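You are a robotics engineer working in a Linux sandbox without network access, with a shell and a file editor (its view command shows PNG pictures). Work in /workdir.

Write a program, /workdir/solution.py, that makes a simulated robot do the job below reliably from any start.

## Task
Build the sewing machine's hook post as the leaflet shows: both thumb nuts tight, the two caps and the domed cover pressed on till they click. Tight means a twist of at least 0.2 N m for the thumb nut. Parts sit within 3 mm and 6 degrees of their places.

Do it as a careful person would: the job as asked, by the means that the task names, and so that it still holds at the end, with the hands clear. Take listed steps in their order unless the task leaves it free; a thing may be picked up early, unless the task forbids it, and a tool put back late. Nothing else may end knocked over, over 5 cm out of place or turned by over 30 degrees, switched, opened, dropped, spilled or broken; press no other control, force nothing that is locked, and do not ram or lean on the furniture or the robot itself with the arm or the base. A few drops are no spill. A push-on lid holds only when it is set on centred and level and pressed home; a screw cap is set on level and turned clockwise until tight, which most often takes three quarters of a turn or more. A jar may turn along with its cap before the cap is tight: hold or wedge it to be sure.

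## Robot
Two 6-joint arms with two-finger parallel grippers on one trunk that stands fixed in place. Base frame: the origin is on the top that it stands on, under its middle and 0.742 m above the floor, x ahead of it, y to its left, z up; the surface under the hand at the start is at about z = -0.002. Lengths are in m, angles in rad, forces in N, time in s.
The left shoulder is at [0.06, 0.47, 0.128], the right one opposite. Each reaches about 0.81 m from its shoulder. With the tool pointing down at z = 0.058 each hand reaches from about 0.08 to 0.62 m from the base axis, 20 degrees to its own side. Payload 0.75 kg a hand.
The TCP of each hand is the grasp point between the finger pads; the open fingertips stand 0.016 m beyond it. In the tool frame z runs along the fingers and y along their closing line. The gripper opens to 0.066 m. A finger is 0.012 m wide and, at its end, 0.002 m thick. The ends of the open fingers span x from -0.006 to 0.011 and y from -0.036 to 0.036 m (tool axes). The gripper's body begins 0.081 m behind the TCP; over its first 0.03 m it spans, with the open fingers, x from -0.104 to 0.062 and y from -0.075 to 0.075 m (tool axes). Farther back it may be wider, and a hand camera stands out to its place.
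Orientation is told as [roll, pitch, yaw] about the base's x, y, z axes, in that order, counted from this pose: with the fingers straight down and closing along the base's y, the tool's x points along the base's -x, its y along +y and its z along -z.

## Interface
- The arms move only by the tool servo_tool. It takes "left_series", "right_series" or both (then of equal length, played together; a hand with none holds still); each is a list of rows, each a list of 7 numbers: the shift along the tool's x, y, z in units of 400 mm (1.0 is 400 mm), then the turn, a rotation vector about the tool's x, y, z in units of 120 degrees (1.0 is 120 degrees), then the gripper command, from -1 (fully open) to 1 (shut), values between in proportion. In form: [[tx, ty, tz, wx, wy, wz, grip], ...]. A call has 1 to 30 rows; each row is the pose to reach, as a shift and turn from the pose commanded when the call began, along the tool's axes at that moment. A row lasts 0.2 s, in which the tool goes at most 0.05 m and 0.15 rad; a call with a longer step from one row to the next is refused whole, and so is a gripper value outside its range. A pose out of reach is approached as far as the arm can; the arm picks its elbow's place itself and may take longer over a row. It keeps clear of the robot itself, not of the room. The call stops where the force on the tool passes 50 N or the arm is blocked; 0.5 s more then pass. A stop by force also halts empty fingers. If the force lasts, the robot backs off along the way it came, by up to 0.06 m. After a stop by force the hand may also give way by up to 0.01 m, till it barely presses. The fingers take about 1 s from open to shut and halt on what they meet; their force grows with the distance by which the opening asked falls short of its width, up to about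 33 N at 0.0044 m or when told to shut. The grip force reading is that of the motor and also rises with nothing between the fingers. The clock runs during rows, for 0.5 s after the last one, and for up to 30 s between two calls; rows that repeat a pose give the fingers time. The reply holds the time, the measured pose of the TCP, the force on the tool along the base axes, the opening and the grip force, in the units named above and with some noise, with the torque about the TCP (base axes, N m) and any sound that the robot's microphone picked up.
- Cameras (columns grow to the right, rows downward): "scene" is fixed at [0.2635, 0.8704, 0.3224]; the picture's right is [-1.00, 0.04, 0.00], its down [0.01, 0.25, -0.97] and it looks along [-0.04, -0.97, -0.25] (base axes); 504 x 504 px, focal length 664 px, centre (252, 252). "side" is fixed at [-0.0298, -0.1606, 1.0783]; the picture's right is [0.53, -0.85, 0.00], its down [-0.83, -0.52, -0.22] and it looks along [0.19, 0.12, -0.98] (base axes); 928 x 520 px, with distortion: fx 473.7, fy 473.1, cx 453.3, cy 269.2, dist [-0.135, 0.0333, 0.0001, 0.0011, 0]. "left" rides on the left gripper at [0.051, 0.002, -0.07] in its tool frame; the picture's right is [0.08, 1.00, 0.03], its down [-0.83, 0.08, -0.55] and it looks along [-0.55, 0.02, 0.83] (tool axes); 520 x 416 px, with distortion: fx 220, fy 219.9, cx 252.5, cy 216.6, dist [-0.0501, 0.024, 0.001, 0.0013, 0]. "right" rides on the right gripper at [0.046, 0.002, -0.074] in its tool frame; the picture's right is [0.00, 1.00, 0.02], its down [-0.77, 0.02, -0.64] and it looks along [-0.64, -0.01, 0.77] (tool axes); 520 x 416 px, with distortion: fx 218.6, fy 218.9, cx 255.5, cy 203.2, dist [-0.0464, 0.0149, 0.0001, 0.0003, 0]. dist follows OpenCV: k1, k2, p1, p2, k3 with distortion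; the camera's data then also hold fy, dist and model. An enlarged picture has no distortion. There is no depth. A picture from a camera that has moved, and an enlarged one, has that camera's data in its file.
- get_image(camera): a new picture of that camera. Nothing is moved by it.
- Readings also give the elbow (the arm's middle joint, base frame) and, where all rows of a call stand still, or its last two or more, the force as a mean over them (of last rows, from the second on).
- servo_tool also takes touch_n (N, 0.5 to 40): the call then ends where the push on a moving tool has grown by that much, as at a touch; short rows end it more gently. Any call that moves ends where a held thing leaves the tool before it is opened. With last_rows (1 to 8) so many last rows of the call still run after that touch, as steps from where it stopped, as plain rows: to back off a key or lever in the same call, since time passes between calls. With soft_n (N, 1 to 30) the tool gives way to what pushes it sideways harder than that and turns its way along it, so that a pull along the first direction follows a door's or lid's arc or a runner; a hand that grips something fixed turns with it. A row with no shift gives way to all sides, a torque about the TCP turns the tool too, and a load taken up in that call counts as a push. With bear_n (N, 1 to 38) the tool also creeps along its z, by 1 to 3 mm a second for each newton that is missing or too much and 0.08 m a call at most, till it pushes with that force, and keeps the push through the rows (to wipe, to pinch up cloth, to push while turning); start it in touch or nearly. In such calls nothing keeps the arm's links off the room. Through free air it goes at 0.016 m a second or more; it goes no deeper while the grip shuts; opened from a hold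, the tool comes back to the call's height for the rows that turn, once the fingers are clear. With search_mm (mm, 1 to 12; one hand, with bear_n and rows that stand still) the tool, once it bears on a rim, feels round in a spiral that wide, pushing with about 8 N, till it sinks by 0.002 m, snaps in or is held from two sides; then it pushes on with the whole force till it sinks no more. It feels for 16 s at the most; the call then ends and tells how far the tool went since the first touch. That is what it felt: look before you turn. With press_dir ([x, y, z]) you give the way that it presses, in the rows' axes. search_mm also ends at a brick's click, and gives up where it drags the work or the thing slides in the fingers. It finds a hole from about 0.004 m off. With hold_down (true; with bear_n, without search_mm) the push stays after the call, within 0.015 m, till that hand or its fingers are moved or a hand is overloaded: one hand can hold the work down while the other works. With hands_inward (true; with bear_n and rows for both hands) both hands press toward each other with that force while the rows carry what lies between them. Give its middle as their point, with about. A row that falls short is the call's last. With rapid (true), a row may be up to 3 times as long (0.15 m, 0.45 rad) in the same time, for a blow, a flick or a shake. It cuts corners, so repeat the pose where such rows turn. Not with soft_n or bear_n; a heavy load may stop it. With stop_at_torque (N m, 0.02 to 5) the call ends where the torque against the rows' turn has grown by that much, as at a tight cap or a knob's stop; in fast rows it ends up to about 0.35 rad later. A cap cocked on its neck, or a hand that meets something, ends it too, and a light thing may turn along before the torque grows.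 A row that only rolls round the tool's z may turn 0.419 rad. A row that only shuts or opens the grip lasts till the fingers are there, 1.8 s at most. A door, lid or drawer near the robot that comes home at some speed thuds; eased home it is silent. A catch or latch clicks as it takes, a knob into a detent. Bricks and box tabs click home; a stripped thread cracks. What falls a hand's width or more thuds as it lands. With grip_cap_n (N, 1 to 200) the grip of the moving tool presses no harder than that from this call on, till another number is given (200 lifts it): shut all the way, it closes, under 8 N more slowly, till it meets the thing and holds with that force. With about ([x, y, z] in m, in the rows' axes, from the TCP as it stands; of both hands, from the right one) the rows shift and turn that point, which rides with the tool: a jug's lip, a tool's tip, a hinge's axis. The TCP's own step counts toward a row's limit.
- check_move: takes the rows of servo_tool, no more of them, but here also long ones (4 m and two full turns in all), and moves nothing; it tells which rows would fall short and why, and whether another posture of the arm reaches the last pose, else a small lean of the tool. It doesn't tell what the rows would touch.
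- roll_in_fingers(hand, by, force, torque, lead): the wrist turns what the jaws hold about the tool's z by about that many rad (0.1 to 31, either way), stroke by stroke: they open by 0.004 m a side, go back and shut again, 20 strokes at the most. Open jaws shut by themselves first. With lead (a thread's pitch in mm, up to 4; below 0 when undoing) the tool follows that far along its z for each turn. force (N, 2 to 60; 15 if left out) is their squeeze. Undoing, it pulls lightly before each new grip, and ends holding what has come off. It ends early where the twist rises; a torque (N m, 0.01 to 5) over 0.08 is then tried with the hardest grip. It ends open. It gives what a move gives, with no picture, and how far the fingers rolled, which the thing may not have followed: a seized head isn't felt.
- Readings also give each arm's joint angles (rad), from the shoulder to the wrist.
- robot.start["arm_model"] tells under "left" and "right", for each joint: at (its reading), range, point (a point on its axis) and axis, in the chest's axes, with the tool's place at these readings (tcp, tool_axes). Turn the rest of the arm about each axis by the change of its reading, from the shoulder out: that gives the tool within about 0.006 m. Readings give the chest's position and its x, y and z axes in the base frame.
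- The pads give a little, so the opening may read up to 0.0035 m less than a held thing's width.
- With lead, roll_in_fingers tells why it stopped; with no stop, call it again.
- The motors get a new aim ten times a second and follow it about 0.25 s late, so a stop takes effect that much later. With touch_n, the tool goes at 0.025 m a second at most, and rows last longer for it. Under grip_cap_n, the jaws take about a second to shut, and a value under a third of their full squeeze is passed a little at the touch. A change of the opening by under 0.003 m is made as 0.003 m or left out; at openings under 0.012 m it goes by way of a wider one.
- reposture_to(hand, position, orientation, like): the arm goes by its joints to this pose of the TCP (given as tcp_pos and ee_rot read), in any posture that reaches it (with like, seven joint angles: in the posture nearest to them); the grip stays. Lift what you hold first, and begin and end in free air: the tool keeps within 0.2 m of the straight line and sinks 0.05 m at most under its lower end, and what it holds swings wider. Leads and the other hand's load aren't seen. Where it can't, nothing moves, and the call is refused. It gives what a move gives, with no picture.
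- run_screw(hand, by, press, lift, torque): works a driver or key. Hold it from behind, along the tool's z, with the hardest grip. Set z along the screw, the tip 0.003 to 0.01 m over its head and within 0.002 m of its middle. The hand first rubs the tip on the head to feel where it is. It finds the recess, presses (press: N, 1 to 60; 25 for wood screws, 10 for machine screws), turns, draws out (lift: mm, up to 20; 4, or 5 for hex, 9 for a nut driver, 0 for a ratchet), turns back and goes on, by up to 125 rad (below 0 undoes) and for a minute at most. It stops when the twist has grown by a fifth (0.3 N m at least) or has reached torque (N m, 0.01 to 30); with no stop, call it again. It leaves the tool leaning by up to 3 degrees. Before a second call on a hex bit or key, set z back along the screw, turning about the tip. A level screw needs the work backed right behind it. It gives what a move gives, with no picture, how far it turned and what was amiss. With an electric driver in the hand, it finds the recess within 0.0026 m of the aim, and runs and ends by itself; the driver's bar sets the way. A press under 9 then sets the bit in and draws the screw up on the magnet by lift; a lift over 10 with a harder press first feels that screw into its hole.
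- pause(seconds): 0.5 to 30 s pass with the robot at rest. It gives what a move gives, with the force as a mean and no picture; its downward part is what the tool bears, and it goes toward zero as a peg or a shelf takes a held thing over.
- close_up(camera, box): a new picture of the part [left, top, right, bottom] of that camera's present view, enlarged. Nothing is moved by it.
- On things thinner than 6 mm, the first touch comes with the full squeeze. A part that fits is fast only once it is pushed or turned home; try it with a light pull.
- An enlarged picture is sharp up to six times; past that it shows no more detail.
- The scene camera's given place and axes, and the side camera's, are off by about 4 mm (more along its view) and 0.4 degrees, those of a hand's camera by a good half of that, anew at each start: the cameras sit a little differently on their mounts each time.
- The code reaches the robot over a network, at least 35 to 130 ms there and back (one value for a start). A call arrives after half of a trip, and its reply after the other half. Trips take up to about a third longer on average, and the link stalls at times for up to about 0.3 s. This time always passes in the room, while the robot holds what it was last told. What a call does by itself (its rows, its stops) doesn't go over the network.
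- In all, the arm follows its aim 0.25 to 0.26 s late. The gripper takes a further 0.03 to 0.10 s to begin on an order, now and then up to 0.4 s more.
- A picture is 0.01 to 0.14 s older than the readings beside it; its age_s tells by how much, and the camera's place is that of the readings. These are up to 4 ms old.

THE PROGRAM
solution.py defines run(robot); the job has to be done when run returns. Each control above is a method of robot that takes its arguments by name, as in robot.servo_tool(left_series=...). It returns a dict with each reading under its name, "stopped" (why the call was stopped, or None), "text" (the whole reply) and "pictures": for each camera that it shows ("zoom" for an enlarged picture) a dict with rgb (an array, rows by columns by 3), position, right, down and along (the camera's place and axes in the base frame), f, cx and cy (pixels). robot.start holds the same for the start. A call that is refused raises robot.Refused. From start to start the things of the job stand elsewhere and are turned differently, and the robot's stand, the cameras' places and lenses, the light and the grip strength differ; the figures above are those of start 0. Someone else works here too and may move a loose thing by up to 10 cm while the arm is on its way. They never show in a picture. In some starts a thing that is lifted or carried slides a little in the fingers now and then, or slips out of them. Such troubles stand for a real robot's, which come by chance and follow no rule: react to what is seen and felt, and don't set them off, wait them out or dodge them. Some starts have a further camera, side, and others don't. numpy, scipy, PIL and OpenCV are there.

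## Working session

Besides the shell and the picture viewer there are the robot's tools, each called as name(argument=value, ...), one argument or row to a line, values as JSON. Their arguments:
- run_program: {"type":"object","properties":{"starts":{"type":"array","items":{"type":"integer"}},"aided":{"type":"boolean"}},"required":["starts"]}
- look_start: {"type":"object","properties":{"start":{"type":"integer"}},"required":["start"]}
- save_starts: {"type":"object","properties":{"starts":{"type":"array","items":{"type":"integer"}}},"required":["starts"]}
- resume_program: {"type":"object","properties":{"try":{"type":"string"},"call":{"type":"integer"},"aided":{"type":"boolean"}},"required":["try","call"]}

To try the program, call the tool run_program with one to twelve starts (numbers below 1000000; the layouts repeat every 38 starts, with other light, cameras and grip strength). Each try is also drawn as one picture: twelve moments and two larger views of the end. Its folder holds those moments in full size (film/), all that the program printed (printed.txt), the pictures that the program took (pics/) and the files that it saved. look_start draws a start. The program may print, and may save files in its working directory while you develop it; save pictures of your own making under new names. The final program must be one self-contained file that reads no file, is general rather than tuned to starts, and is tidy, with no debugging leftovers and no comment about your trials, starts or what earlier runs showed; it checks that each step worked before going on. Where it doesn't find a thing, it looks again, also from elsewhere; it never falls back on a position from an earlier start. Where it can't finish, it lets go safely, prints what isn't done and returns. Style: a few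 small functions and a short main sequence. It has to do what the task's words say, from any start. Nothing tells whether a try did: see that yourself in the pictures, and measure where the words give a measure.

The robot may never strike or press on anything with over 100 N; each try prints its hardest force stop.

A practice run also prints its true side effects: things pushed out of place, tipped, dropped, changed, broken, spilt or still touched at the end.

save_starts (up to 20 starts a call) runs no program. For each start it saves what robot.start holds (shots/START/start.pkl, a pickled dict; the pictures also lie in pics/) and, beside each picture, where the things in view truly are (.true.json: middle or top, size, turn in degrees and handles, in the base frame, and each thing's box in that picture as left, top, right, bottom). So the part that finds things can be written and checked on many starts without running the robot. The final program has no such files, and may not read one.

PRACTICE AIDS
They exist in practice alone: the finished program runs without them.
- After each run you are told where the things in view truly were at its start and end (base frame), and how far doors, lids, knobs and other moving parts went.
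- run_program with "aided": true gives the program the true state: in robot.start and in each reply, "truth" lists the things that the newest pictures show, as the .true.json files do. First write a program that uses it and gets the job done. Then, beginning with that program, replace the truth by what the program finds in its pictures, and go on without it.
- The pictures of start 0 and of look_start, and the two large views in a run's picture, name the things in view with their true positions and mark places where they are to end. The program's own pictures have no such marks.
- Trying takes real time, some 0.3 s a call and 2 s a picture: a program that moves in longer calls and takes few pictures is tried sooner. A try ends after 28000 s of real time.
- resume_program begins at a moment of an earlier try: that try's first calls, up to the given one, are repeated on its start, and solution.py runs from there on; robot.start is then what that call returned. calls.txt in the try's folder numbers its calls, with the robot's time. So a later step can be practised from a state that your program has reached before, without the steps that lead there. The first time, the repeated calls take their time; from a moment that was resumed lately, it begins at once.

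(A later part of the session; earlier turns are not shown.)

```bash
cd /workdir && cat dev/src/c_parts.py dev/src/d_vision.py
```

```text
# ---------------------------------------------------------------- the parts (mm, at nominal size)

def shaft(length):
    return lathe((3, 0), (4.9, 2), (4.9, 24), (13.3, 24), (13.3, 34), (4.9, 34), (4.9, length - 2), (3, length), sides=32)


HUB = mark(lathe((2.9, 3), sides=16))
PLATE = (block((135, 45, 0), (135, 45, 7)).blank() + block((108, 38, 7), (108, 38, 29), cut=8)
         + (lathe((9, 29), (8.2, 28.3)).blank() + lathe((8.2, 28.3), (8.2, 10))).at((19, 0, 0), (-19, 0, 0))
         + lathe((3, 29), (3, 47.5), (2, 49.1), sides=24).at((82, 0, 0), (-82, 0, 0))
         + lathe((5.32, 7), (5.32, 11.1), sides=6).at(*itertools.product((122, -122), (28, -28), [0]))
         + mark(block((16.52, 3.74, 29))).at((28.44, -31.71, 0)))

SHAPES = {
    "plate": PLATE,
    "bush": lathe((7.1, 0), (7.95, 0.8), (7.95, 18), (11.5, 18), (11.5, 26.5), (11, 27), (6.2, 27), (5.15, 26), (5.15, 0)),
    "long shaft": shaft(154.5),
    "short shaft": shaft(136),
    "column": block((39, 21, 0), (39, 21, 115), (35.2, 17.2, 114.4), (35.2, 17.2, 0))
    + (block((29, 21, 0), (29, 21, 7.4)).at((68, 0, 0), (-68, 0, 0))
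       + lathe((3.45, 7.4), (3.45, 0), sides=24).at((82, 0, 0), (-82, 0, 0))),
    "nut": lathe((9, 0), (9, 13), (13.3, 13), (13.3, 25), (3.3, 25), (3.3, 0)),
    "head plate": block((34.8, 16.8, 0), (34.8, 16.8, 6)).blank() + block((40, 21, 6), (40, 21, 16), cut=2)
    + block((13, 18, 16), (13, 18, 30), (4.5, 14.6, 30), (3.5, 13.6, 29), (3.5, 13.6, 19)).at((-22, 0, 0))
    + lathe((16.3, 16), (16.3, 20), (12.2, 20), (11.4, 19.2), (11.4, 16), (5.6, 16), (5.6, 0)).at((19, 0, 0)),
    "bearing": lathe((11, 0), (11, 6.5), (10.5, 7), (6.05, 7), (5.25, 6.1), (5.25, 0))
    + mark(lathe((9.3, 7))) + mark(lathe((7.1, 7))),
    "hook": lathe((16, 0), (16, 15.6), (15.6, 16), (13.85, 16), (13.05, 15.2), (13.05, 11))
    + lathe((2.7, 11), (2.7, 26), (1.7, 27), sides=24) + seam(16, 11),
    "bobbin": lathe((12.5, 0), (12.5, 1.1), (11.9, 1.1), (11.9, 9.9), (12.5, 9.9), (12.4, 11), (3.4, 11), (3.4, 0)),
    "bobbin cap": lathe((13.5, 0), (13.5, 8)) + lathe((13.4, 8), (4, 9), sides=16).blank(),
    "wheel": lathe((12.7, -3), (12.7, 3)) + HUB + HUB.moved(pose(turn=X * np.pi)),
    "needle cap": block((13, 18, 0), (13, 18, 14.4), (3.95, 14, 14.4), (3.95, 14, 0))
    + mark(lathe((1.25, 14.4), sides=12)).at((8.5, 0, 0), (-8.5, 0, 0)),
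    "dome": lathe((20.8, 0), (20.8, 40.1), (19, 45.5), (15.3, 49), (9.1, 51.5), (0.1, 52.5),
                  (0.1, 40), (17.1, 40), (17.1, 1.2), (18.35, 0)) + seam(20.8, 40.1),
    "shaft block": block((75, 30, 0), (75, 30, 30)),
    "wheel block": block((30, 25, 0), (30, 25, 14), (3.8, 14, 14), (3.8, 14, 6)),
}

LEAFLET = loft([[(200, 0, 0), (200, 183, 0), (-200, 183, 0), (-200, 0, 0)],
                [(200, 178, 252), (200, 183, 252), (-200, 183, 252), (-200, 178, 252)]])
TRUNK = (block((163, 111, -15), (163, 111, 1)).at((0, 470, 0), (0, -470, 0))
         + block((100, 100, 0), (100, 100, 21), cut=55).at((60, 470, 0), (60, -470, 0))
         + lathe((72, 0), (72, 85), (55, 150), sides=12).at((60, 470, 0), (60, -470, 0))
         + block((70, 55, 0), (70, 55, 72)).at((-70, 470, 0), (-70, -470, 0))
         + lathe((57, -15), (57, 60), (45, 105), sides=16)
         + lathe((25, 80), (25, 800), sides=8).moved(pose([0.025, 0, 0], -20 * DEG * Y))).blank()
FINGERTIP = loft([[(15.4, 2.7, -20), (15.4, 16.4, -20), (-14.7, 19.5, -20), (-14.7, 3.3, -20)],
                  [(8, 0, 16), (8, 1.3, 16), (-2, 1.3, 16), (-2, 0, 16)]])
FINGERTIP.edges = FINGERTIP.edges[FINGERTIP.edges[:, 0, 2] > -15 * MM]
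FINGER = loft([[(28, 5, -55), (28, 28, -55), (-29, 28, -55), (-29, 5, -55)],
               [(28, 4, -40), (28, 27, -40), (-24, 27, -40), (-24, 4, -40)],
               [(18.5, 3, -30), (18.5, 24, -30), (-20, 24, -30), (-20, 3, -30)],
               [(8.7, -0.5, 16.5), (8.7, 2, 16.5), (-2.7, 2, 16.5), (-2.7, -0.5, 16.5)]]).blank()


def both_fingers(finger, opening):
    one = finger.moved(pose(Y * opening / 2))
    return one + one.moved(np.diag([1.0, -1, 1, 1]))


# ---------------------------------------------------------------- seeing

class View:
    """An undistorted picture, the pose of its camera, and what stands in its way."""

    def __init__(self, picture, camera, screens=()):
        self.rgb, self.f, self.camera = picture["rgb"], picture["f"], camera
        self.centre = np.array([picture["cx"], picture["cy"]]) - 0.5
        self.size = np.array(self.rgb.shape[1::-1])
        self.screens = [s.moved(inv(camera)) for s in screens]
        self.tone = cv2.GaussianBlur(self.rgb.astype(np.float32), (0, 0), 0.6)
        self.maps = {}

    @property
    def eye(self):
        return self.camera[:3, 3]

    def project(self, points):
        local = (points - self.eye) @ self.camera[:3, :3]
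        return local[..., :2] / np.maximum(local[..., 2:], MM) * self.f + self.centre

    def hit(self, pixel, point, normal=Z):
        """Where a pixel's ray meets the plane through a point."""
        ray = self.camera[:3, :3] @ np.r_[(pixel - self.centre) / self.f, 1]
        return self.eye + ray * ((point - self.eye) @ normal) / (ray @ normal)

    def inside(self, pixels, margin=3):
        return ((pixels > margin) & (pixels < self.size - 1 - margin)).all(-1)

    def shows(self, points, shapes):
        """Which points lie in the picture and are hidden by none of the shapes."""
        seen = self.inside(self.project(points))
        for screen in self.screens:
            seen[seen] = screen.thickness(carry(inv(self.camera), points[seen]), np.zeros(3)) < 0.5 * MM
        for shape in shapes:
            seen[seen] = shape.thickness(points[seen], self.eye) < 0.5 * MM
        return seen

    def visible(self, shape, others=()):
        seen = shape.facing(self.eye)
        seen[seen] = self.shows(shape.edges[seen, 0], [shape, *others])
        return seen

    def strokes(self, middle, run):
        """Pixel, direction and length in the picture of pieces of edge."""
        step = self.project(middle + run / 2) - self.project(middle - run / 2)
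        return self.project(middle), unit(step), norm(step, axis=-1)

    def crossings(self, pixels, along, reach):
        """Offsets and strengths of the picture's edges across each stroke."""
        steps = np.arange(-reach - 2, reach + 3)
        line = pixels[:, None] + steps[:, None] * (along[:, None, ::-1] * [-1, 1])
        left, middle, right = (cv2.remap(self.tone, (line + k * along[:, None]).astype(np.float32), None,
                                         cv2.INTER_LINEAR, borderMode=cv2.BORDER_REPLICATE) for k in (-2, 0, 2))
        mean = (left + middle + right) / 3
        slope = norm(mean[:, 2:] - mean[:, :-2], axis=2) / 2
        askew = norm(right - left, axis=2)[:, 2:-2] / 4
        before, here, after = slope[:, :-2], slope[:, 1:-1], slope[:, 2:]
        peak = (here >= before) & (here > after)
        offset = steps[2:-2] + peak * (after - before) / np.maximum(4 * here - 2 * before - 2 * after, 1e-6)
        faint = FAINT * (mean[:, 2:-2].mean(2) + 20)
        return offset, peak * here ** 2 / (here ** 2 + faint + 4 * askew ** 2)


FAINT = 0.06


@dataclass
class Match:
    pose: np.ndarray
    quality: float
    information: np.ndarray
    length: float


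def fit(views, shape, start, doubt, others=(), blur=6.0):
    """Refine a shape's pose until its edges lie on those of the pictures.

    doubt holds the start pose's standard deviations along and about the shape's own axes.
    """
    now, prior = start, np.diag(np.asarray(doubt, float) ** -2)
    finest = max(0.8, 0.2 * MM * views[0].f / norm(views[0].eye - start[:3, 3]))
    widths = np.geomspace(blur, finest, max(2, int(np.log2(blur) * 1.5) + 1))
    for stage, width in enumerate(widths):
        if stage in (0, len(widths) // 2):
            placed = shape.moved(now)
            chosen = [(v, shape.edges[v.visible(placed, others)]) for v in views]
        probes = [Probe(v, edges, now, int(3 * width) + 2) for v, edges in chosen if len(edges) > 5]
        if not probes:
            return Match(start, 0.0, np.zeros((6, 6)), 0.0)
        for _ in range(4):
            slopes, misses, weights, lengths = map(np.concatenate, zip(*(p.pull(now, width) for p in probes)))
            pulls = slopes.T * weights * np.minimum(lengths, 12) / 12 / width ** 2
            information = pulls @ slopes
            step = np.linalg.solve(information + prior, pulls @ misses + prior @ gap(inv(now) @ start, np.eye(4)))
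            now = now @ pose(step[:3], step[3:])
    return Match(now, weights @ lengths / lengths.sum(), information, lengths.sum())


class Probe:
    """The edges that one picture offers near those of a shape."""

    def __init__(self, view, edges, start, reach):
        self.view, self.points = view, edges[:, 0]
        self.pixels, along, self.lengths = view.strokes(carry(start, self.points), edges[:, 1] @ start[:3, :3].T)
        self.across = along[:, ::-1] * [-1, 1]
        self.offsets, self.strengths = view.crossings(self.pixels, along, reach)

    def pull(self, now, width):
        """For each piece of edge: its slope against the pose, its miss, its weight and its length."""
        view, rows = self.view, np.arange(len(self.points))
        relative = inv(view.camera) @ now
        local = carry(relative, self.points)
        depth = np.maximum(local[:, 2:], MM)
        flat = local[:, :2] / depth
        misses = self.offsets - ((flat * view.f + view.centre - self.pixels) * self.across).sum(1)[:, None]
        weights = self.strengths * np.exp(-0.5 * (misses / (1.3 * width)) ** 2)
        best = weights.argmax(1)
        slope = np.c_[self.across, -(self.across * flat).sum(1)] * view.f / depth @ relative[:3, :3]
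        return np.c_[slope, np.cross(self.points, slope)], misses[rows, best], weights[rows, best], self.lengths


def camera_pose(picture):
    axes = np.column_stack([picture[k] for k in ("right", "down", "along")])
    return pose(picture["position"], Rotation.from_matrix(axes).as_matrix())


def overlay(view, shapes, others=(), k=1):  #D
    im = np.ascontiguousarray((255 * (view.rgb[..., ::-1] / 255.) ** 0.7).astype(np.uint8))  #D
    im = cv2.resize(im, None, fx=k, fy=k, interpolation=cv2.INTER_CUBIC)  #D
    for i, s in enumerate(shapes):  #D
        e = s.edges[view.visible(s, [o for o in [*shapes, *others] if o is not s])]  #D
        for a, b in zip(view.project(e[:, 0] - e[:, 1] * .2), view.project(e[:, 0] + e[:, 1] * .2)):  #D
            cv2.line(im, tuple((((a + .5) * k - .5) * 16).astype(int)), tuple((((b + .5) * k - .5) * 16).astype(int)), [(0, 0, 255), (255, 0, 255), (0, 255, 255), (255, 128, 0)][i % 4], 1, cv2.LINE_AA, 4)  #D
    return im  #D


def edge_map(view, slack):
    """How well each of eight directions matches an edge, on a grid that is slack pixels wide."""
    if slack not in view.maps:
        small = cv2.resize(view.tone, None, fx=1 / slack, fy=1 / slack, interpolation=cv2.INTER_AREA)
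        dx, dy = (cv2.Sobel(small, -1, *order) / 8 for order in ((1, 0), (0, 1)))
        energy = [((dy * np.cos(a) - dx * np.sin(a)) ** 2).sum(2) for a in np.arange(8, dtype=np.float32) * np.pi / 8]
        faint = 3 * FAINT * (small.mean(2) + 20)
        view.maps[slack] = np.array([cv2.GaussianBlur(e / (e + faint + 6 * energy[k - 4]), (0, 0), 0.6)
                                     for k, e in enumerate(energy)])
    return view.maps[slack]


def sweep(view, shape, guesses, reach, slack, others=(), plane=Z, keep=3):
    """Slide each guessed pose by up to reach pixels along a plane; the best (score, pose) pairs."""
    maps, span = edge_map(view, slack), int(np.ceil(reach / slack))
    maps = np.pad(maps, ((0, 0), (2 * span + 1,) * 2, (2 * span + 1,) * 2), constant_values=0.15)
    windows = np.lib.stride_tricks.sliding_window_view(maps, (2 * span + 1,) * 2, (1, 2))
    results, middle = [], shape.edges[:, 0].mean(0)
    for guess in guesses:
        eye = carry(inv(guess), view.eye)
        edges = shape.edges[shape.facing(eye)]
        lengths = norm(np.cross(edges[:, 1], unit(eye - middle)), axis=1).cumsum()
        edges = edges[np.searchsorted(lengths, np.linspace(0, lengths[-1], 200, endpoint=False))]
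        edges = edges[shape.thickness(edges[:, 0], eye) < 0.5 * MM]
        for other in others:
            edges = edges[other.thickness(carry(guess, edges[:, 0]), view.eye) < 0.5 * MM]
        pixels, along, _ = view.strokes(carry(guess, edges[:, 0]), edges[:, 1] @ guess[:3, :3].T)
        direction = np.rint(np.arctan2(along[:, 1], along[:, 0]) * 8 / np.pi).astype(int) % 8
        u, v = np.clip((pixels + 0.5) // slack + span + 1, 0, np.array(windows.shape[2:0:-1]) - 1).astype(int).T
        scores = windows[direction, v, u].sum(0) / (len(u) + 3)
        shift = (np.array(np.unravel_index(scores.argmax(), scores.shape))[::-1] - span) * slack
        old = carry(guess, middle)
        results.append((scores.max(), pose(view.hit(view.project(old) + shift, old, plane) - old) @ guess))
    return sorted(results, key=lambda r: -r[0])[:keep]
```

```bash
cd /workdir && cat dev/src/e_arm.py dev/src/f_bench.py
```

```text
# ---------------------------------------------------------------- one arm

WIDE = 66 * MM
STIFFNESS = np.array([43, 265, 227, 78, 37, 10.4])
ROW_UNITS = np.repeat([0.4, 120 * DEG], 3)
FINGER_BALLS = np.array([(x, y, z, r) for xs, y, z, r in [
    ((-3.5, 1.5, 6.5), 1.7, 14.3, 1.7), ((-3, 7), 3, 9, 3), ((-2, 7), 6, 0, 5), ((-5, 8), 10, -12, 7),
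    ((-9, 9), 13, -27, 9), ((-17, 0, 17), 16, -46, 11), ((-9, 9), 17, -65, 11)] for x in xs]) * MM
HAND_BALLS = np.array([(x, y, -83, 11) for x in (-9, 9) for y in range(-66, 67, 22)]
                      + [(x, y, -96, 6) for x in (-26, 26) for y in (-50, -25, 0, 25, 50)]
                      + [(51, 0, -82, 14), (-93, 0, -113, 25), (-66, 0, -120, 22), (-10, 0, -120, 28),
                         (0, 0, -160, 34), (0, 0, -200, 34)]) * MM


def turns(axis, angles):
    return Rotation.from_rotvec(np.reshape(angles, (-1, 1)) * axis).as_matrix().reshape(*np.shape(angles), 3, 3)


class Arm:
    """An arm and its camera. Poses are true ones; the errors of the readings are kept apart."""

    def __init__(self, robot, side):
        self.robot, self.side, self.clicks = robot, side, 0
        model, used = robot.start["arm_model"][side], [0, 1, 3, 4, 5, 6]
        points = np.array([model["point"][k] for k in (1, 3, 5)] + [model["tcp"]]) + robot.start["chest position"]
        self.shoulder, self.links = points[0], norm(np.diff(points, axis=0), axis=1)
        self.note(robot.start)
        zero = (self.solve(self.read) - np.array(model["at"])[used]) * [0, 1, 1, 0, 1, 0]
        self.limits = np.array(model["range"])[used].T + zero + [[0.12], [-0.12]]
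        self.limits[0, [2, 4]] = 0.42, 0.25
        self.lens = robot.start["pictures"][side]
        self.given_mount = self.mount = inv(self.read) @ camera_pose(self.lens)
        self.errors, self.fix = np.zeros((5, 6)), np.eye(4)
        self.aim, self.jaws, self.load, self.grasp = self.read, WIDE, None, None

    def chain(self, joints):
        """Hand poses, elbows and wrists for joint angles."""
        q = np.moveaxis(joints, -1, 0)
        upper = turns(Z, q[0]) @ turns(Y, q[1])
        fore = upper @ turns(Y, q[2])
        hand = np.broadcast_to(np.eye(4), (*q.shape[1:], 4, 4)).copy()
        hand[..., :3, :3] = fore @ turns(X, q[3]) @ turns(Y, q[4]) @ turns(X, q[5]) @ turns(Y, np.pi / 2)
        elbow = self.shoulder + upper[..., 0] * self.links[0]
        wrist = elbow + fore[..., 0] * self.links[1]
        hand[..., :3, 3] = wrist + hand[..., :3, 2] * self.links[2]
        return hand, elbow, wrist

    def solve(self, hand):
        """Joint angles for hand poses, elbow up."""
        a, b, c = self.links
        x, y, z = np.moveaxis(hand[..., :3, 3] - hand[..., :3, 2] * c - self.shoulder, -1, 0)
        bend = np.arccos(np.clip((x * x + y * y + z * z - a * a - b * b) / (2 * a * b), -1, 1))
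        pitch = -np.arctan2(z, np.hypot(x, y)) - np.arctan2(b * np.sin(bend), a + b * np.cos(bend))
        m = turns(Y, -pitch - bend) @ turns(Z, -np.arctan2(y, x)) @ hand[..., :3, :3] @ turns(Y, -np.pi / 2)
        return np.stack([np.arctan2(y, x), pitch, bend, np.arctan2(m[..., 1, 0], -m[..., 2, 0]),
                         np.arccos(np.clip(m[..., 0, 0], -1, 1)), np.arctan2(m[..., 0, 1], m[..., 0, 2])], -1)

    def ease(self, joints):
        """How far (rad) the joints are from their limits."""
        return np.minimum(joints - self.limits[0], self.limits[1] - joints).min(-1)

    def error(self, q):
        return sum(e * term for e, term in zip(self.errors, (1, np.sin(q), np.cos(q), np.sin(2 * q), np.cos(2 * q))))

    def true(self, read):
        q = self.solve(read)
        return self.fix @ self.chain(q + self.error(q))[0]

    def as_read(self, hand):
        """The joint readings that go with a hand pose."""
        q = self.solve(inv(self.fix) @ hand)
        return q - self.error(q - self.error(q))

    @property
    def lag(self):
        """How far the joints trail their aim."""
        return self.solve(self.aim) - self.solve(self.read)

    def give(self, point):
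        """How the aim for a point of the hand must shift and turn, per metre down, for it to press straight down."""
        q, at = self.solve(self.hand), pose(point)
        slopes = np.array([gap(hand @ at, self.hand @ at) for hand in self.chain(q + 1e-4 * np.eye(6))[0]])
        step = slopes[:, 2] / STIFFNESS @ slopes
        return -step / step[2]

    def trimmed(self, goal, point):
        """The goal, tipped a little about a point, so that the wrist rather than the sticky big joints makes small moves."""
        tip, wrist = carry(goal, point), -self.links[2] * Z
        lever, outward = carry(goal, wrist) - tip, unit((carry(goal, wrist) - self.shoulder) * [1, 1, 0])
        turn = np.cross(lever, outward) * (carry(self.hand, wrist) - tip - lever).dot(outward) / (lever @ lever)
        return pose(tip, unit(turn) * min(norm(turn), 0.7 * DEG)) @ pose(-tip) @ goal

    @property
    def hand(self):
        return self.true(self.read)

    @property
    def opening(self):
        return self.reply[self.side + "_width"]

    @property
    def force(self):
        return np.array(self.reply.get(self.side + "_mean force", self.reply[self.side + "_force"]))

    def balls(self, joints, opening, load=None):
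        """Centres and radii of balls that fill the fingers, the hand, the load and the forearm."""
        finger = FINGER_BALLS + [0, opening / 2, 0, 0]
        local = np.concatenate([np.c_[finger, finger * [1, -1, 1, 1]].reshape(-1, 4), HAND_BALLS] + ([load.balls()] if load else []))
        hand, elbow, wrist = self.chain(joints)
        forearm = np.moveaxis(np.linspace(elbow, wrist, 6, endpoint=False), 0, -2)
        return np.concatenate([carry(hand, local[:, :3]), forearm], -2), np.r_[local[:, 3], [40 * MM] * 6]

    def bulk(self):
        """The arm as an obstacle."""
        hand, elbow, wrist = self.chain(self.solve(self.hand))
        cube = np.array(list(itertools.product((-1, 1), repeat=3))) * 35 * MM
        outline = carry(hand, np.array([(x, y * s, z) for s in (-1, 1) for x, y, z in [
            (0, 38, 16), (28, 60, -45), (-28, 60, -45), (65, 10, -80), (20, 75, -85), (-20, 75, -85),
            (-115, 22, -95), (-115, 22, -135), (35, 35, -220), (-35, 35, -220)]]) * MM)
        return bulk_of(np.r_[self.shoulder + cube, elbow + cube], np.r_[elbow + cube, wrist + cube], outline)

    def note(self, reply):
        self.reply = reply
        self.clicks += "click" in reply["text"]
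        turn = Rotation.from_euler("xyz", reply[self.side + "_ee_rot"]).as_matrix() @ DOWN
        self.read = pose(reply[self.side + "_tcp_pos"], turn)

    def send(self, poses, hold=0, lag=None, **options):
        """Lead the hand through the poses, the joints' aim keeping its lead or taking a new one; False if stopped short."""
        lags = np.linspace(self.lag, self.lag if lag is None else lag, len(poses) + 1)[1:]
        aims = [self.aim, *self.chain(self.as_read(np.array(poses)) + lags)[0]]
        aims = [p for a, b in zip(aims, aims[1:]) for p in between(a, b, 45 * MM)]
        while aims:
            steps = (gap(inv(self.aim) @ p, np.eye(4)) / ROW_UNITS for p in aims[:30 - hold])
            rows = [[*map(float, step), float(np.clip(1 - 2 * self.jaws / WIDE, -1, 1))]
                    for step in itertools.takewhile(lambda s: norm(s[:3]) < 1 and norm(s[3:]) < 1, steps)]
            self.aim, aims = aims[len(rows) - 1], aims[len(rows):]
            rows += rows[-1:] * (0 if aims else hold)
            self.note(self.robot.servo_tool(**{self.side + "_series": rows}, **options))
            DBG.call(self, len(rows), options)  #D
            if self.reply["stopped"] or "out of reach" in self.reply["text"]:
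                self.aim = self.read
                return False
        return True

    def slide(self, goal, pace=20 * MM, **options):
        """Go straight to a pose, by about so much a row, starting and ending softly."""
        start = self.hand
        shares = np.sin(np.linspace(0, np.pi / 2, len(between(start, goal, pace)) * 3 // 2 + 4)[1:]) ** 2
        return self.send([nudge(start, gap(goal, start) * share) for share in shares], **options)

    def settle(self, goal, slack, point=np.zeros(3), below=2.5 * MM):
        """Come down on a pose, making up for the joints' friction until a point of the hand is within slack."""
        at = pose(point)
        for attempt in range(12):
            miss = gap(self.trimmed(goal, point) @ at, self.hand @ at)
            DBG.log('  settle', miss * 1e3, self.force, self.lag * 1e3) if slack < MM else 0  #D
            if norm(miss[:2]) < slack * (1 + attempt / 10) and -slack < miss[2] < below and norm(miss[3:]) < 15 * slack:
                return
            if norm(miss[:3]) > 8 * MM:
                miss = gap(goal @ at, self.hand @ at)
            miss[:2] *= 0.8 if attempt else 1
            miss[2] = miss[2] * (miss[2] > below) if miss[2] > 0 else min(0.8 * miss[2], miss[2] + 2 * MM)
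            if not self.slide(nudge(self.hand @ at, miss) @ inv(at), 6 * MM):
                raise Trouble("the hand was stopped short")

    def set_jaws(self, opening, **options):
        self.jaws = opening
        self.send([self.hand], **options)

    def close_up(self, low, high):
        picture = self.robot.close_up(camera=self.side, box=[int(round(v)) for v in (*low, *high)])["pictures"]["zoom"]
        self.read = camera_pose(picture) @ inv(self.given_mount)
        return picture

    def view(self, picture):
        return View(picture, self.hand @ self.mount, [both_fingers(FINGER, self.opening).moved(self.hand)])

    def look(self, points=None, margin=12.0):
        """An enlarged picture of the points, or of all that the camera sees."""
        size = np.array(self.lens["rgb"].shape[1::-1])
        low, high = np.zeros(2), size
        if points is not None:
            local = carry(inv(self.hand @ self.mount), points)
            flat = local[:, :2] / np.maximum(local[:, 2:], MM)
            square = np.minimum((flat ** 2).sum(1, keepdims=True), 2.5)
            bent = flat * (1 + self.lens["dist"][0] * square + self.lens["dist"][1] * square ** 2)
            pixels = bent * self.lens["f"] + [self.lens["cx"], self.lens["cy"]]
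            low, high = np.clip(pixels.min(0) - margin, 0, size), np.clip(pixels.max(0) + margin, 0, size)
        half = size * np.clip(((high - low) / size).max(), 1 / 6, 1) / 2
        middle = np.clip((low + high) / 2, half, size - half)
        return self.view(self.close_up(middle - half, middle + half))

    def look_around(self):
        """All that the camera sees, pieced together from nine enlarged pictures at one exposure."""
        size, whole = np.array(self.lens["rgb"].shape[1::-1]), {key: 3 * self.lens[key] for key in ("f", "cx", "cy")}
        canvas = np.zeros((*3 * size[::-1], 3), np.uint8)
        for corner, share in [((0, 0), 1), *((c, 0.36) for c in itertools.product((0, 0.32, 0.64), repeat=2))]:
            tile = self.close_up(size * corner, size * corner + share * size)
            k = whole["f"] / tile["f"]
            warp = np.c_[k * np.eye(2), [whole[key] - 0.5 - k * (tile[key] - 0.5) for key in ("cx", "cy")]]
            piece, cover = (cv2.warpAffine(image, warp, 3 * size) for image in (tile["rgb"], np.ones(tile["rgb"].shape[:2])))
            piece, old = piece[cover > 0.99], canvas[cover > 0.99]
            canvas[cover > 0.99] = 0.8 * piece if share == 1 else np.minimum(piece * old.mean(0) / piece.mean(0) + 0.5, 255)
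        return self.view(dict(whole, rgb=canvas))


# ---------------------------------------------------------------- the bench

@dataclass(eq=False)
class Thing:
    name: str
    shape: Shape
    pose: np.ndarray

    @property
    def body(self):
        return self.shape.moved(self.pose)

    @property
    def middle(self):
        corners = self.shape.corners
        return carry(self.pose, (corners.min(0) + corners.max(0)) / 2)


class Bench:
    """What is known of the work: the plate, the parts on it, and the loose things around it."""

    def __init__(self, robot):
        self.arms = [Arm(robot, side) for side in ("left", "right")]
        self.random = np.random.default_rng(0)
        self.scale, self.origin, self.leaflet = 1.0, None, None
        self.built, self.loose, self.sightings, self.letdowns = [], [], [], []
        self.unseen = [block((900, 900, -10), (900, 900, 170))]

    @property
    def level(self):
        return self.origin[2, 3]

    def shape(self, name):
        return SHAPES[name].moved(scale=self.scale)

    def obstacles(self, arm, but=()):
        room = block((900, 700, -50), (900, 700, 0)) + block((900, 50, 0), (900, 50, 900)).at((0, 425, 0))
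        leaflet = self.leaflet or LEAFLET.moved(self.origin @ pose(0.14 * Y), 1.25)
        things = [t.body for t in self.built + self.loose if t not in but]
        return [room.moved(self.origin), leaflet, TRUNK, *self.unseen, *things,
                *(other.bulk() for other in self.arms if arm and other is not arm)]


def gaps(arm, joints, obstacles, opening=WIDE, load=None):
    """The room around each ball of the arm and its load, in each posture."""
    centres, radii = arm.balls(joints, opening, load)
    points = centres.reshape(-1, 3)
    distance = np.min([shape.distance(points, 0.08) for shape in obstacles], axis=0)
    return distance.reshape(centres.shape[:-1]) - radii


def clearance(*args):
    return gaps(*args).min(-1)


def route(bench, arm, goal):
    """A smooth way through joint space to a hand pose that keeps clear of everything."""
    ends = arm.solve(np.array([arm.hand, goal]))
    obstacles = bench.obstacles(arm, [arm.load])
    load = arm.load.shape.moved(arm.grasp) if arm.load else None
    t = np.linspace(0, 1, 41)[:, None]
    line, waves = ends[0] + t * (ends[1] - ends[0]), np.sin(np.pi * t * [1, 2, 3])
    at_ends, eased = clearance(arm, ends, obstacles, arm.opening, load), min(0, arm.ease(ends).min())

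    def judge(bends):
        joints = line + waves @ bends
        hands = arm.chain(joints)[0][..., :3, 3]
        away = norm(hands[:, :, None] - hands[:, None, [0, -1]], axis=-1)
        wanted = np.minimum(30 * MM, (at_ends + 0.15 * away).min(-1))
        lack = np.maximum(wanted - clearance(arm, joints, obstacles, arm.opening, load), 0)
        lack += 0.2 * np.maximum(eased - arm.ease(joints), 0)
        length = (np.diff(joints, axis=1) ** 2 @ [3, 3, 2, 1, 1, 0.5]).sum(1)
        return lack.mean(1) + 0.2 * lack.max(1) + 0.002 * length, lack.max(1)

    bends = np.zeros((7, 3, 6))
    bends[:, :, 1] = -np.outer([0, 0.05, 0.1, 0.2, 0.3, 0.45, 0.6], [1, 0, 0.25])
    for attempt in range(40):
        cost, lack = judge(bends)
        best, lack = bends[cost.argmin()], lack[cost.argmin()]
        if lack < (2 + 0.2 * attempt) * MM:
            t = np.linspace(0, 1, 400)[:, None]
            DBG.log('route', attempt, lack * 1e3) if attempt > 5 else 0  #D
            return ends[0] + t * (ends[1] - ends[0]) + np.sin(np.pi * t * [1, 2, 3]) @ best
        bends = best + bench.random.normal(size=(16, 3, 6)) * np.linspace(0, 0.25, 16)[:, None, None] / [[1], [2], [3]]
    raise Trouble("no clear way for the arm")


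def travel(bench, arm, goal):
    """Bring the hand to a pose by a clear way."""
    arm.fix = np.eye(4)
    for _ in range(3):
        joints = route(bench, arm, goal)
        hands = arm.chain(joints)[0]
        shifts = norm(np.diff(hands[:, :3, 3], axis=0), axis=1)
        twists = norm(np.diff(hands[:, :3, :3], axis=0), axis=(1, 2)) / np.sqrt(2)
        effort = np.r_[0, np.max([shifts / 0.035, twists / 0.13, abs(np.diff(joints, axis=0)).max(1) / 0.16], 0).cumsum()]
        marks = np.linspace(0, effort[-1], int(effort[-1]) + 2)[1:]
        if arm.send(hands[np.searchsorted(effort, marks - 1e-9)], hold=2) or norm(gap(goal, arm.hand)) < 0.03:
            return
    raise Trouble("the arm was stopped on its way")


def vantages(bench, arm, targets, near, far, slant):
    """Reachable, clear hand poses from which the camera sees each target, so far off the fingers' direction."""
    count = len(targets)
    sight = turns(Y, -slant) @ Z
    lean = Rotation.from_rotvec(bench.random.normal(size=(count, 3)) * [0.45, 0.45, 0]).as_matrix()
    hands = np.tile(np.eye(4), (count, 1, 1))
    hands[:, :3, :3] = lean @ turns(Z, bench.random.uniform(0, 2 * np.pi, count)) @ DOWN @ turns(Y, slant)
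    sights = arm.mount[:3, 3] + bench.random.uniform(near, far, (count, 1)) * sight
    hands[:, :3, 3] = targets - np.einsum("nij,nj->ni", hands[:, :3, :3], sights)
    hands = hands[arm.ease(arm.solve(hands)) > 0.1]
    return hands[clearance(arm, arm.solve(hands), bench.obstacles(arm)) > 25 * MM]


def park(bench, arm):
    """Fold the arm away in front of its own shoulder."""
    home = pose(arm.shoulder + [0.2, 0, 0.16], DOWN)
    if norm(gap(home, arm.hand)[:3]) > 0.04:
        travel(bench, arm, home)


def take_turn(bench, arm):
    """Clear the bench for one arm."""
    for other in bench.arms:
        if other is not arm:
            park(bench, other)


# ---------------------------------------------------------------- calibration

def find_fingers(arm):
    """Correct the camera's place on the hand by where it sees the fingertips."""
    tips = both_fingers(FINGERTIP, arm.opening)
    view = arm.look(carry(arm.hand, tips.edges[tips.edges[:, 0, 2] > 0, 0]))
    view.screens, ahead = [], view.camera[:3, 2]
    guesses = sweep(view, tips, [pose(ahead * d * MM) @ arm.hand for d in range(-8, 9)], 40, 3, plane=ahead)
    match = max((fit([view], tips, guess, spread(2.5, 0.15)) for _, guess in guesses), key=lambda m: m.quality)
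    DBG.log('fingers', arm.side, match.quality, gap(inv(arm.hand) @ match.pose, np.eye(4)) * 1e3)  #D
    if match.quality > 0.55:
        arm.mount = inv(match.pose) @ view.camera
    arm.seen_mount = arm.mount


def find_plate(bench):
    """A first pose of the plate, from whichever hand sees it best."""
    for pitch, x in (0.1, 0.27), (-0.1, 0.27), (0.25, 0.24), (0, 0.33), (0, 0.2):
        matches = []
        for arm in sorted(bench.arms, key=lambda arm: abs(arm.hand[1, 3])):
            side = np.sign(arm.shoulder[1])
            arm.slide(pose([x, 0.14 * side, 0.29], turns(X, -0.3 * side) @ turns(Y, pitch) @ DOWN), 25 * MM)
            view = arm.look()
            places = [view.hit(view.size * [u, 0.22], np.zeros(3)) for u in (0.25, 0.5, 0.75)]
            guesses = [pose(p, Z * a * DEG) for p in places for a in range(0, 360, 4)]
            for _, guess in sweep(view, PLATE, guesses, 90, 3, keep=6):
                matches += [fit([view], PLATE, guess @ pose(turn=Z * a), spread(20, 4), blur=8) for a in (0, np.pi)]
        best = max(matches, key=lambda m: m.quality * min(m.length / 600, 1))
        DBG.log('plate', best.quality, best.length, gap(best.pose, np.eye(4)))  #D
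        if best.quality > 0.65:
            return pose(best.pose[:3, 3], Z * np.arctan2(best.pose[1, 0], best.pose[0, 0]))
    raise Trouble("the base plate is not to be seen")


def sight_plate(bench, arm):
    """Measure the plate from where the hand is, and renew the calibration."""
    plate, first = bench.shape("plate"), sum(s[0] is arm for s in bench.sightings) < 2
    view = arm.look(carry(bench.origin, plate.corners), 40 if first else 5)
    guesses = [bench.origin @ pose(turn=Z * a * DEG) for a in (range(-12, 13, 3) if first else [0])]
    match = max((fit([view], plate, guess, spread(15, 4 if first else 1.5), blur=8)
                 for _, guess in sweep(view, plate, guesses, 75, 3)), key=lambda m: m.quality)
    DBG.keep('sight', view, pose=match.pose, scale=bench.scale, side=arm.side, read=arm.read, mount=arm.seen_mount)  #D
    DBG.log('sight', arm.side, match.quality, gap(match.pose, bench.origin) * 1e3)  #D
    if match.quality > 0.65:
        weight = np.linalg.cholesky(inv(inv(match.information + np.eye(6)) + np.diag(spread(0.2, 0.05) ** 2))).T
        seen = inv(view.camera) @ match.pose
        bench.sightings.append((arm, arm.read, pose(seen[:3, 3] / bench.scale, seen[:3, :3]), weight))
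        adjust(bench)


def adjust(bench):
    """The joint errors, camera mounts, plate pose and size of the parts that best explain all sightings."""
    start, sizes = bench.origin, np.array([0.04, 0.004, 0.004, 0.003, 0.003])[:, None]

    def misfit(x):
        bench.origin, bench.scale = nudge(start, np.r_[x[:3], 0, 0, x[3]] * 0.01), 1 + 0.05 * x[4]
        misses = [x[4:], [(bench.level + 0.005) / 0.006]]
        for arm, own in zip(bench.arms, x[5:].reshape(2, 6, 6)):
            step = own[5] * spread(0.4, 0.25)
            arm.errors, arm.mount = own[:5] * sizes, pose(step[:3], step[3:]) @ arm.seen_mount
            sightings = [s[1:] for s in bench.sightings if s[0] is arm]
            if sightings:
                reads, seen, weights = map(np.array, zip(*sightings))
                seen[:, :3, 3] *= bench.scale
                off = inv(bench.origin) @ arm.true(reads) @ arm.mount @ seen
                off = np.einsum("nij,nj->ni", weights, np.c_[off[:, :3, 3], Rotation.from_matrix(off[:, :3, :3]).as_rotvec()])
                misses.append((off / (1 + (off / 4) ** 2) ** 0.25).ravel())
        return np.concatenate(misses)

    misfit(least_squares(misfit, np.zeros(77), max_nfev=25).x)
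    bench.built = [Thing("plate", bench.shape("plate"), bench.origin)]


def calibrate(bench):
    """Learn where each hand truly is by looking at the plate in many postures."""
    for arm in bench.arms:
        find_fingers(arm)
    bench.origin = find_plate(bench)
    for arm in bench.arms:
        sight_plate(bench, arm)
    for arm in bench.arms:
        take_turn(bench, arm)
        hands = vantages(bench, arm, [bench.origin[:3, 3]] * 1500, 0.22, 0.46, 7 * DEG)
        joints, visited = arm.solve(hands) * [3, 2, 2, 1, 1, 0.4], [arm.solve(arm.hand) * [3, 2, 2, 1, 1, 0.4]]
        chosen = []
        for _ in range(7):
            chosen.append(norm(joints[:, None] - np.array(visited), axis=2).min(1).argmax())
            visited.append(joints[chosen[-1]])
        for k in sorted(chosen, key=lambda k: joints[k, 5]):
            travel(bench, arm, hands[k])
            sight_plate(bench, arm)
        if sum(s[0] is arm for s in bench.sightings) < 4:
            raise Trouble(f"the {arm.side} hand could not be calibrated")
    DBG.log('calibrated', bench.scale, gap(bench.origin, np.eye(4)) * 1e3, [a.errors[0] * 1e3 for a in bench.arms])  #D
```

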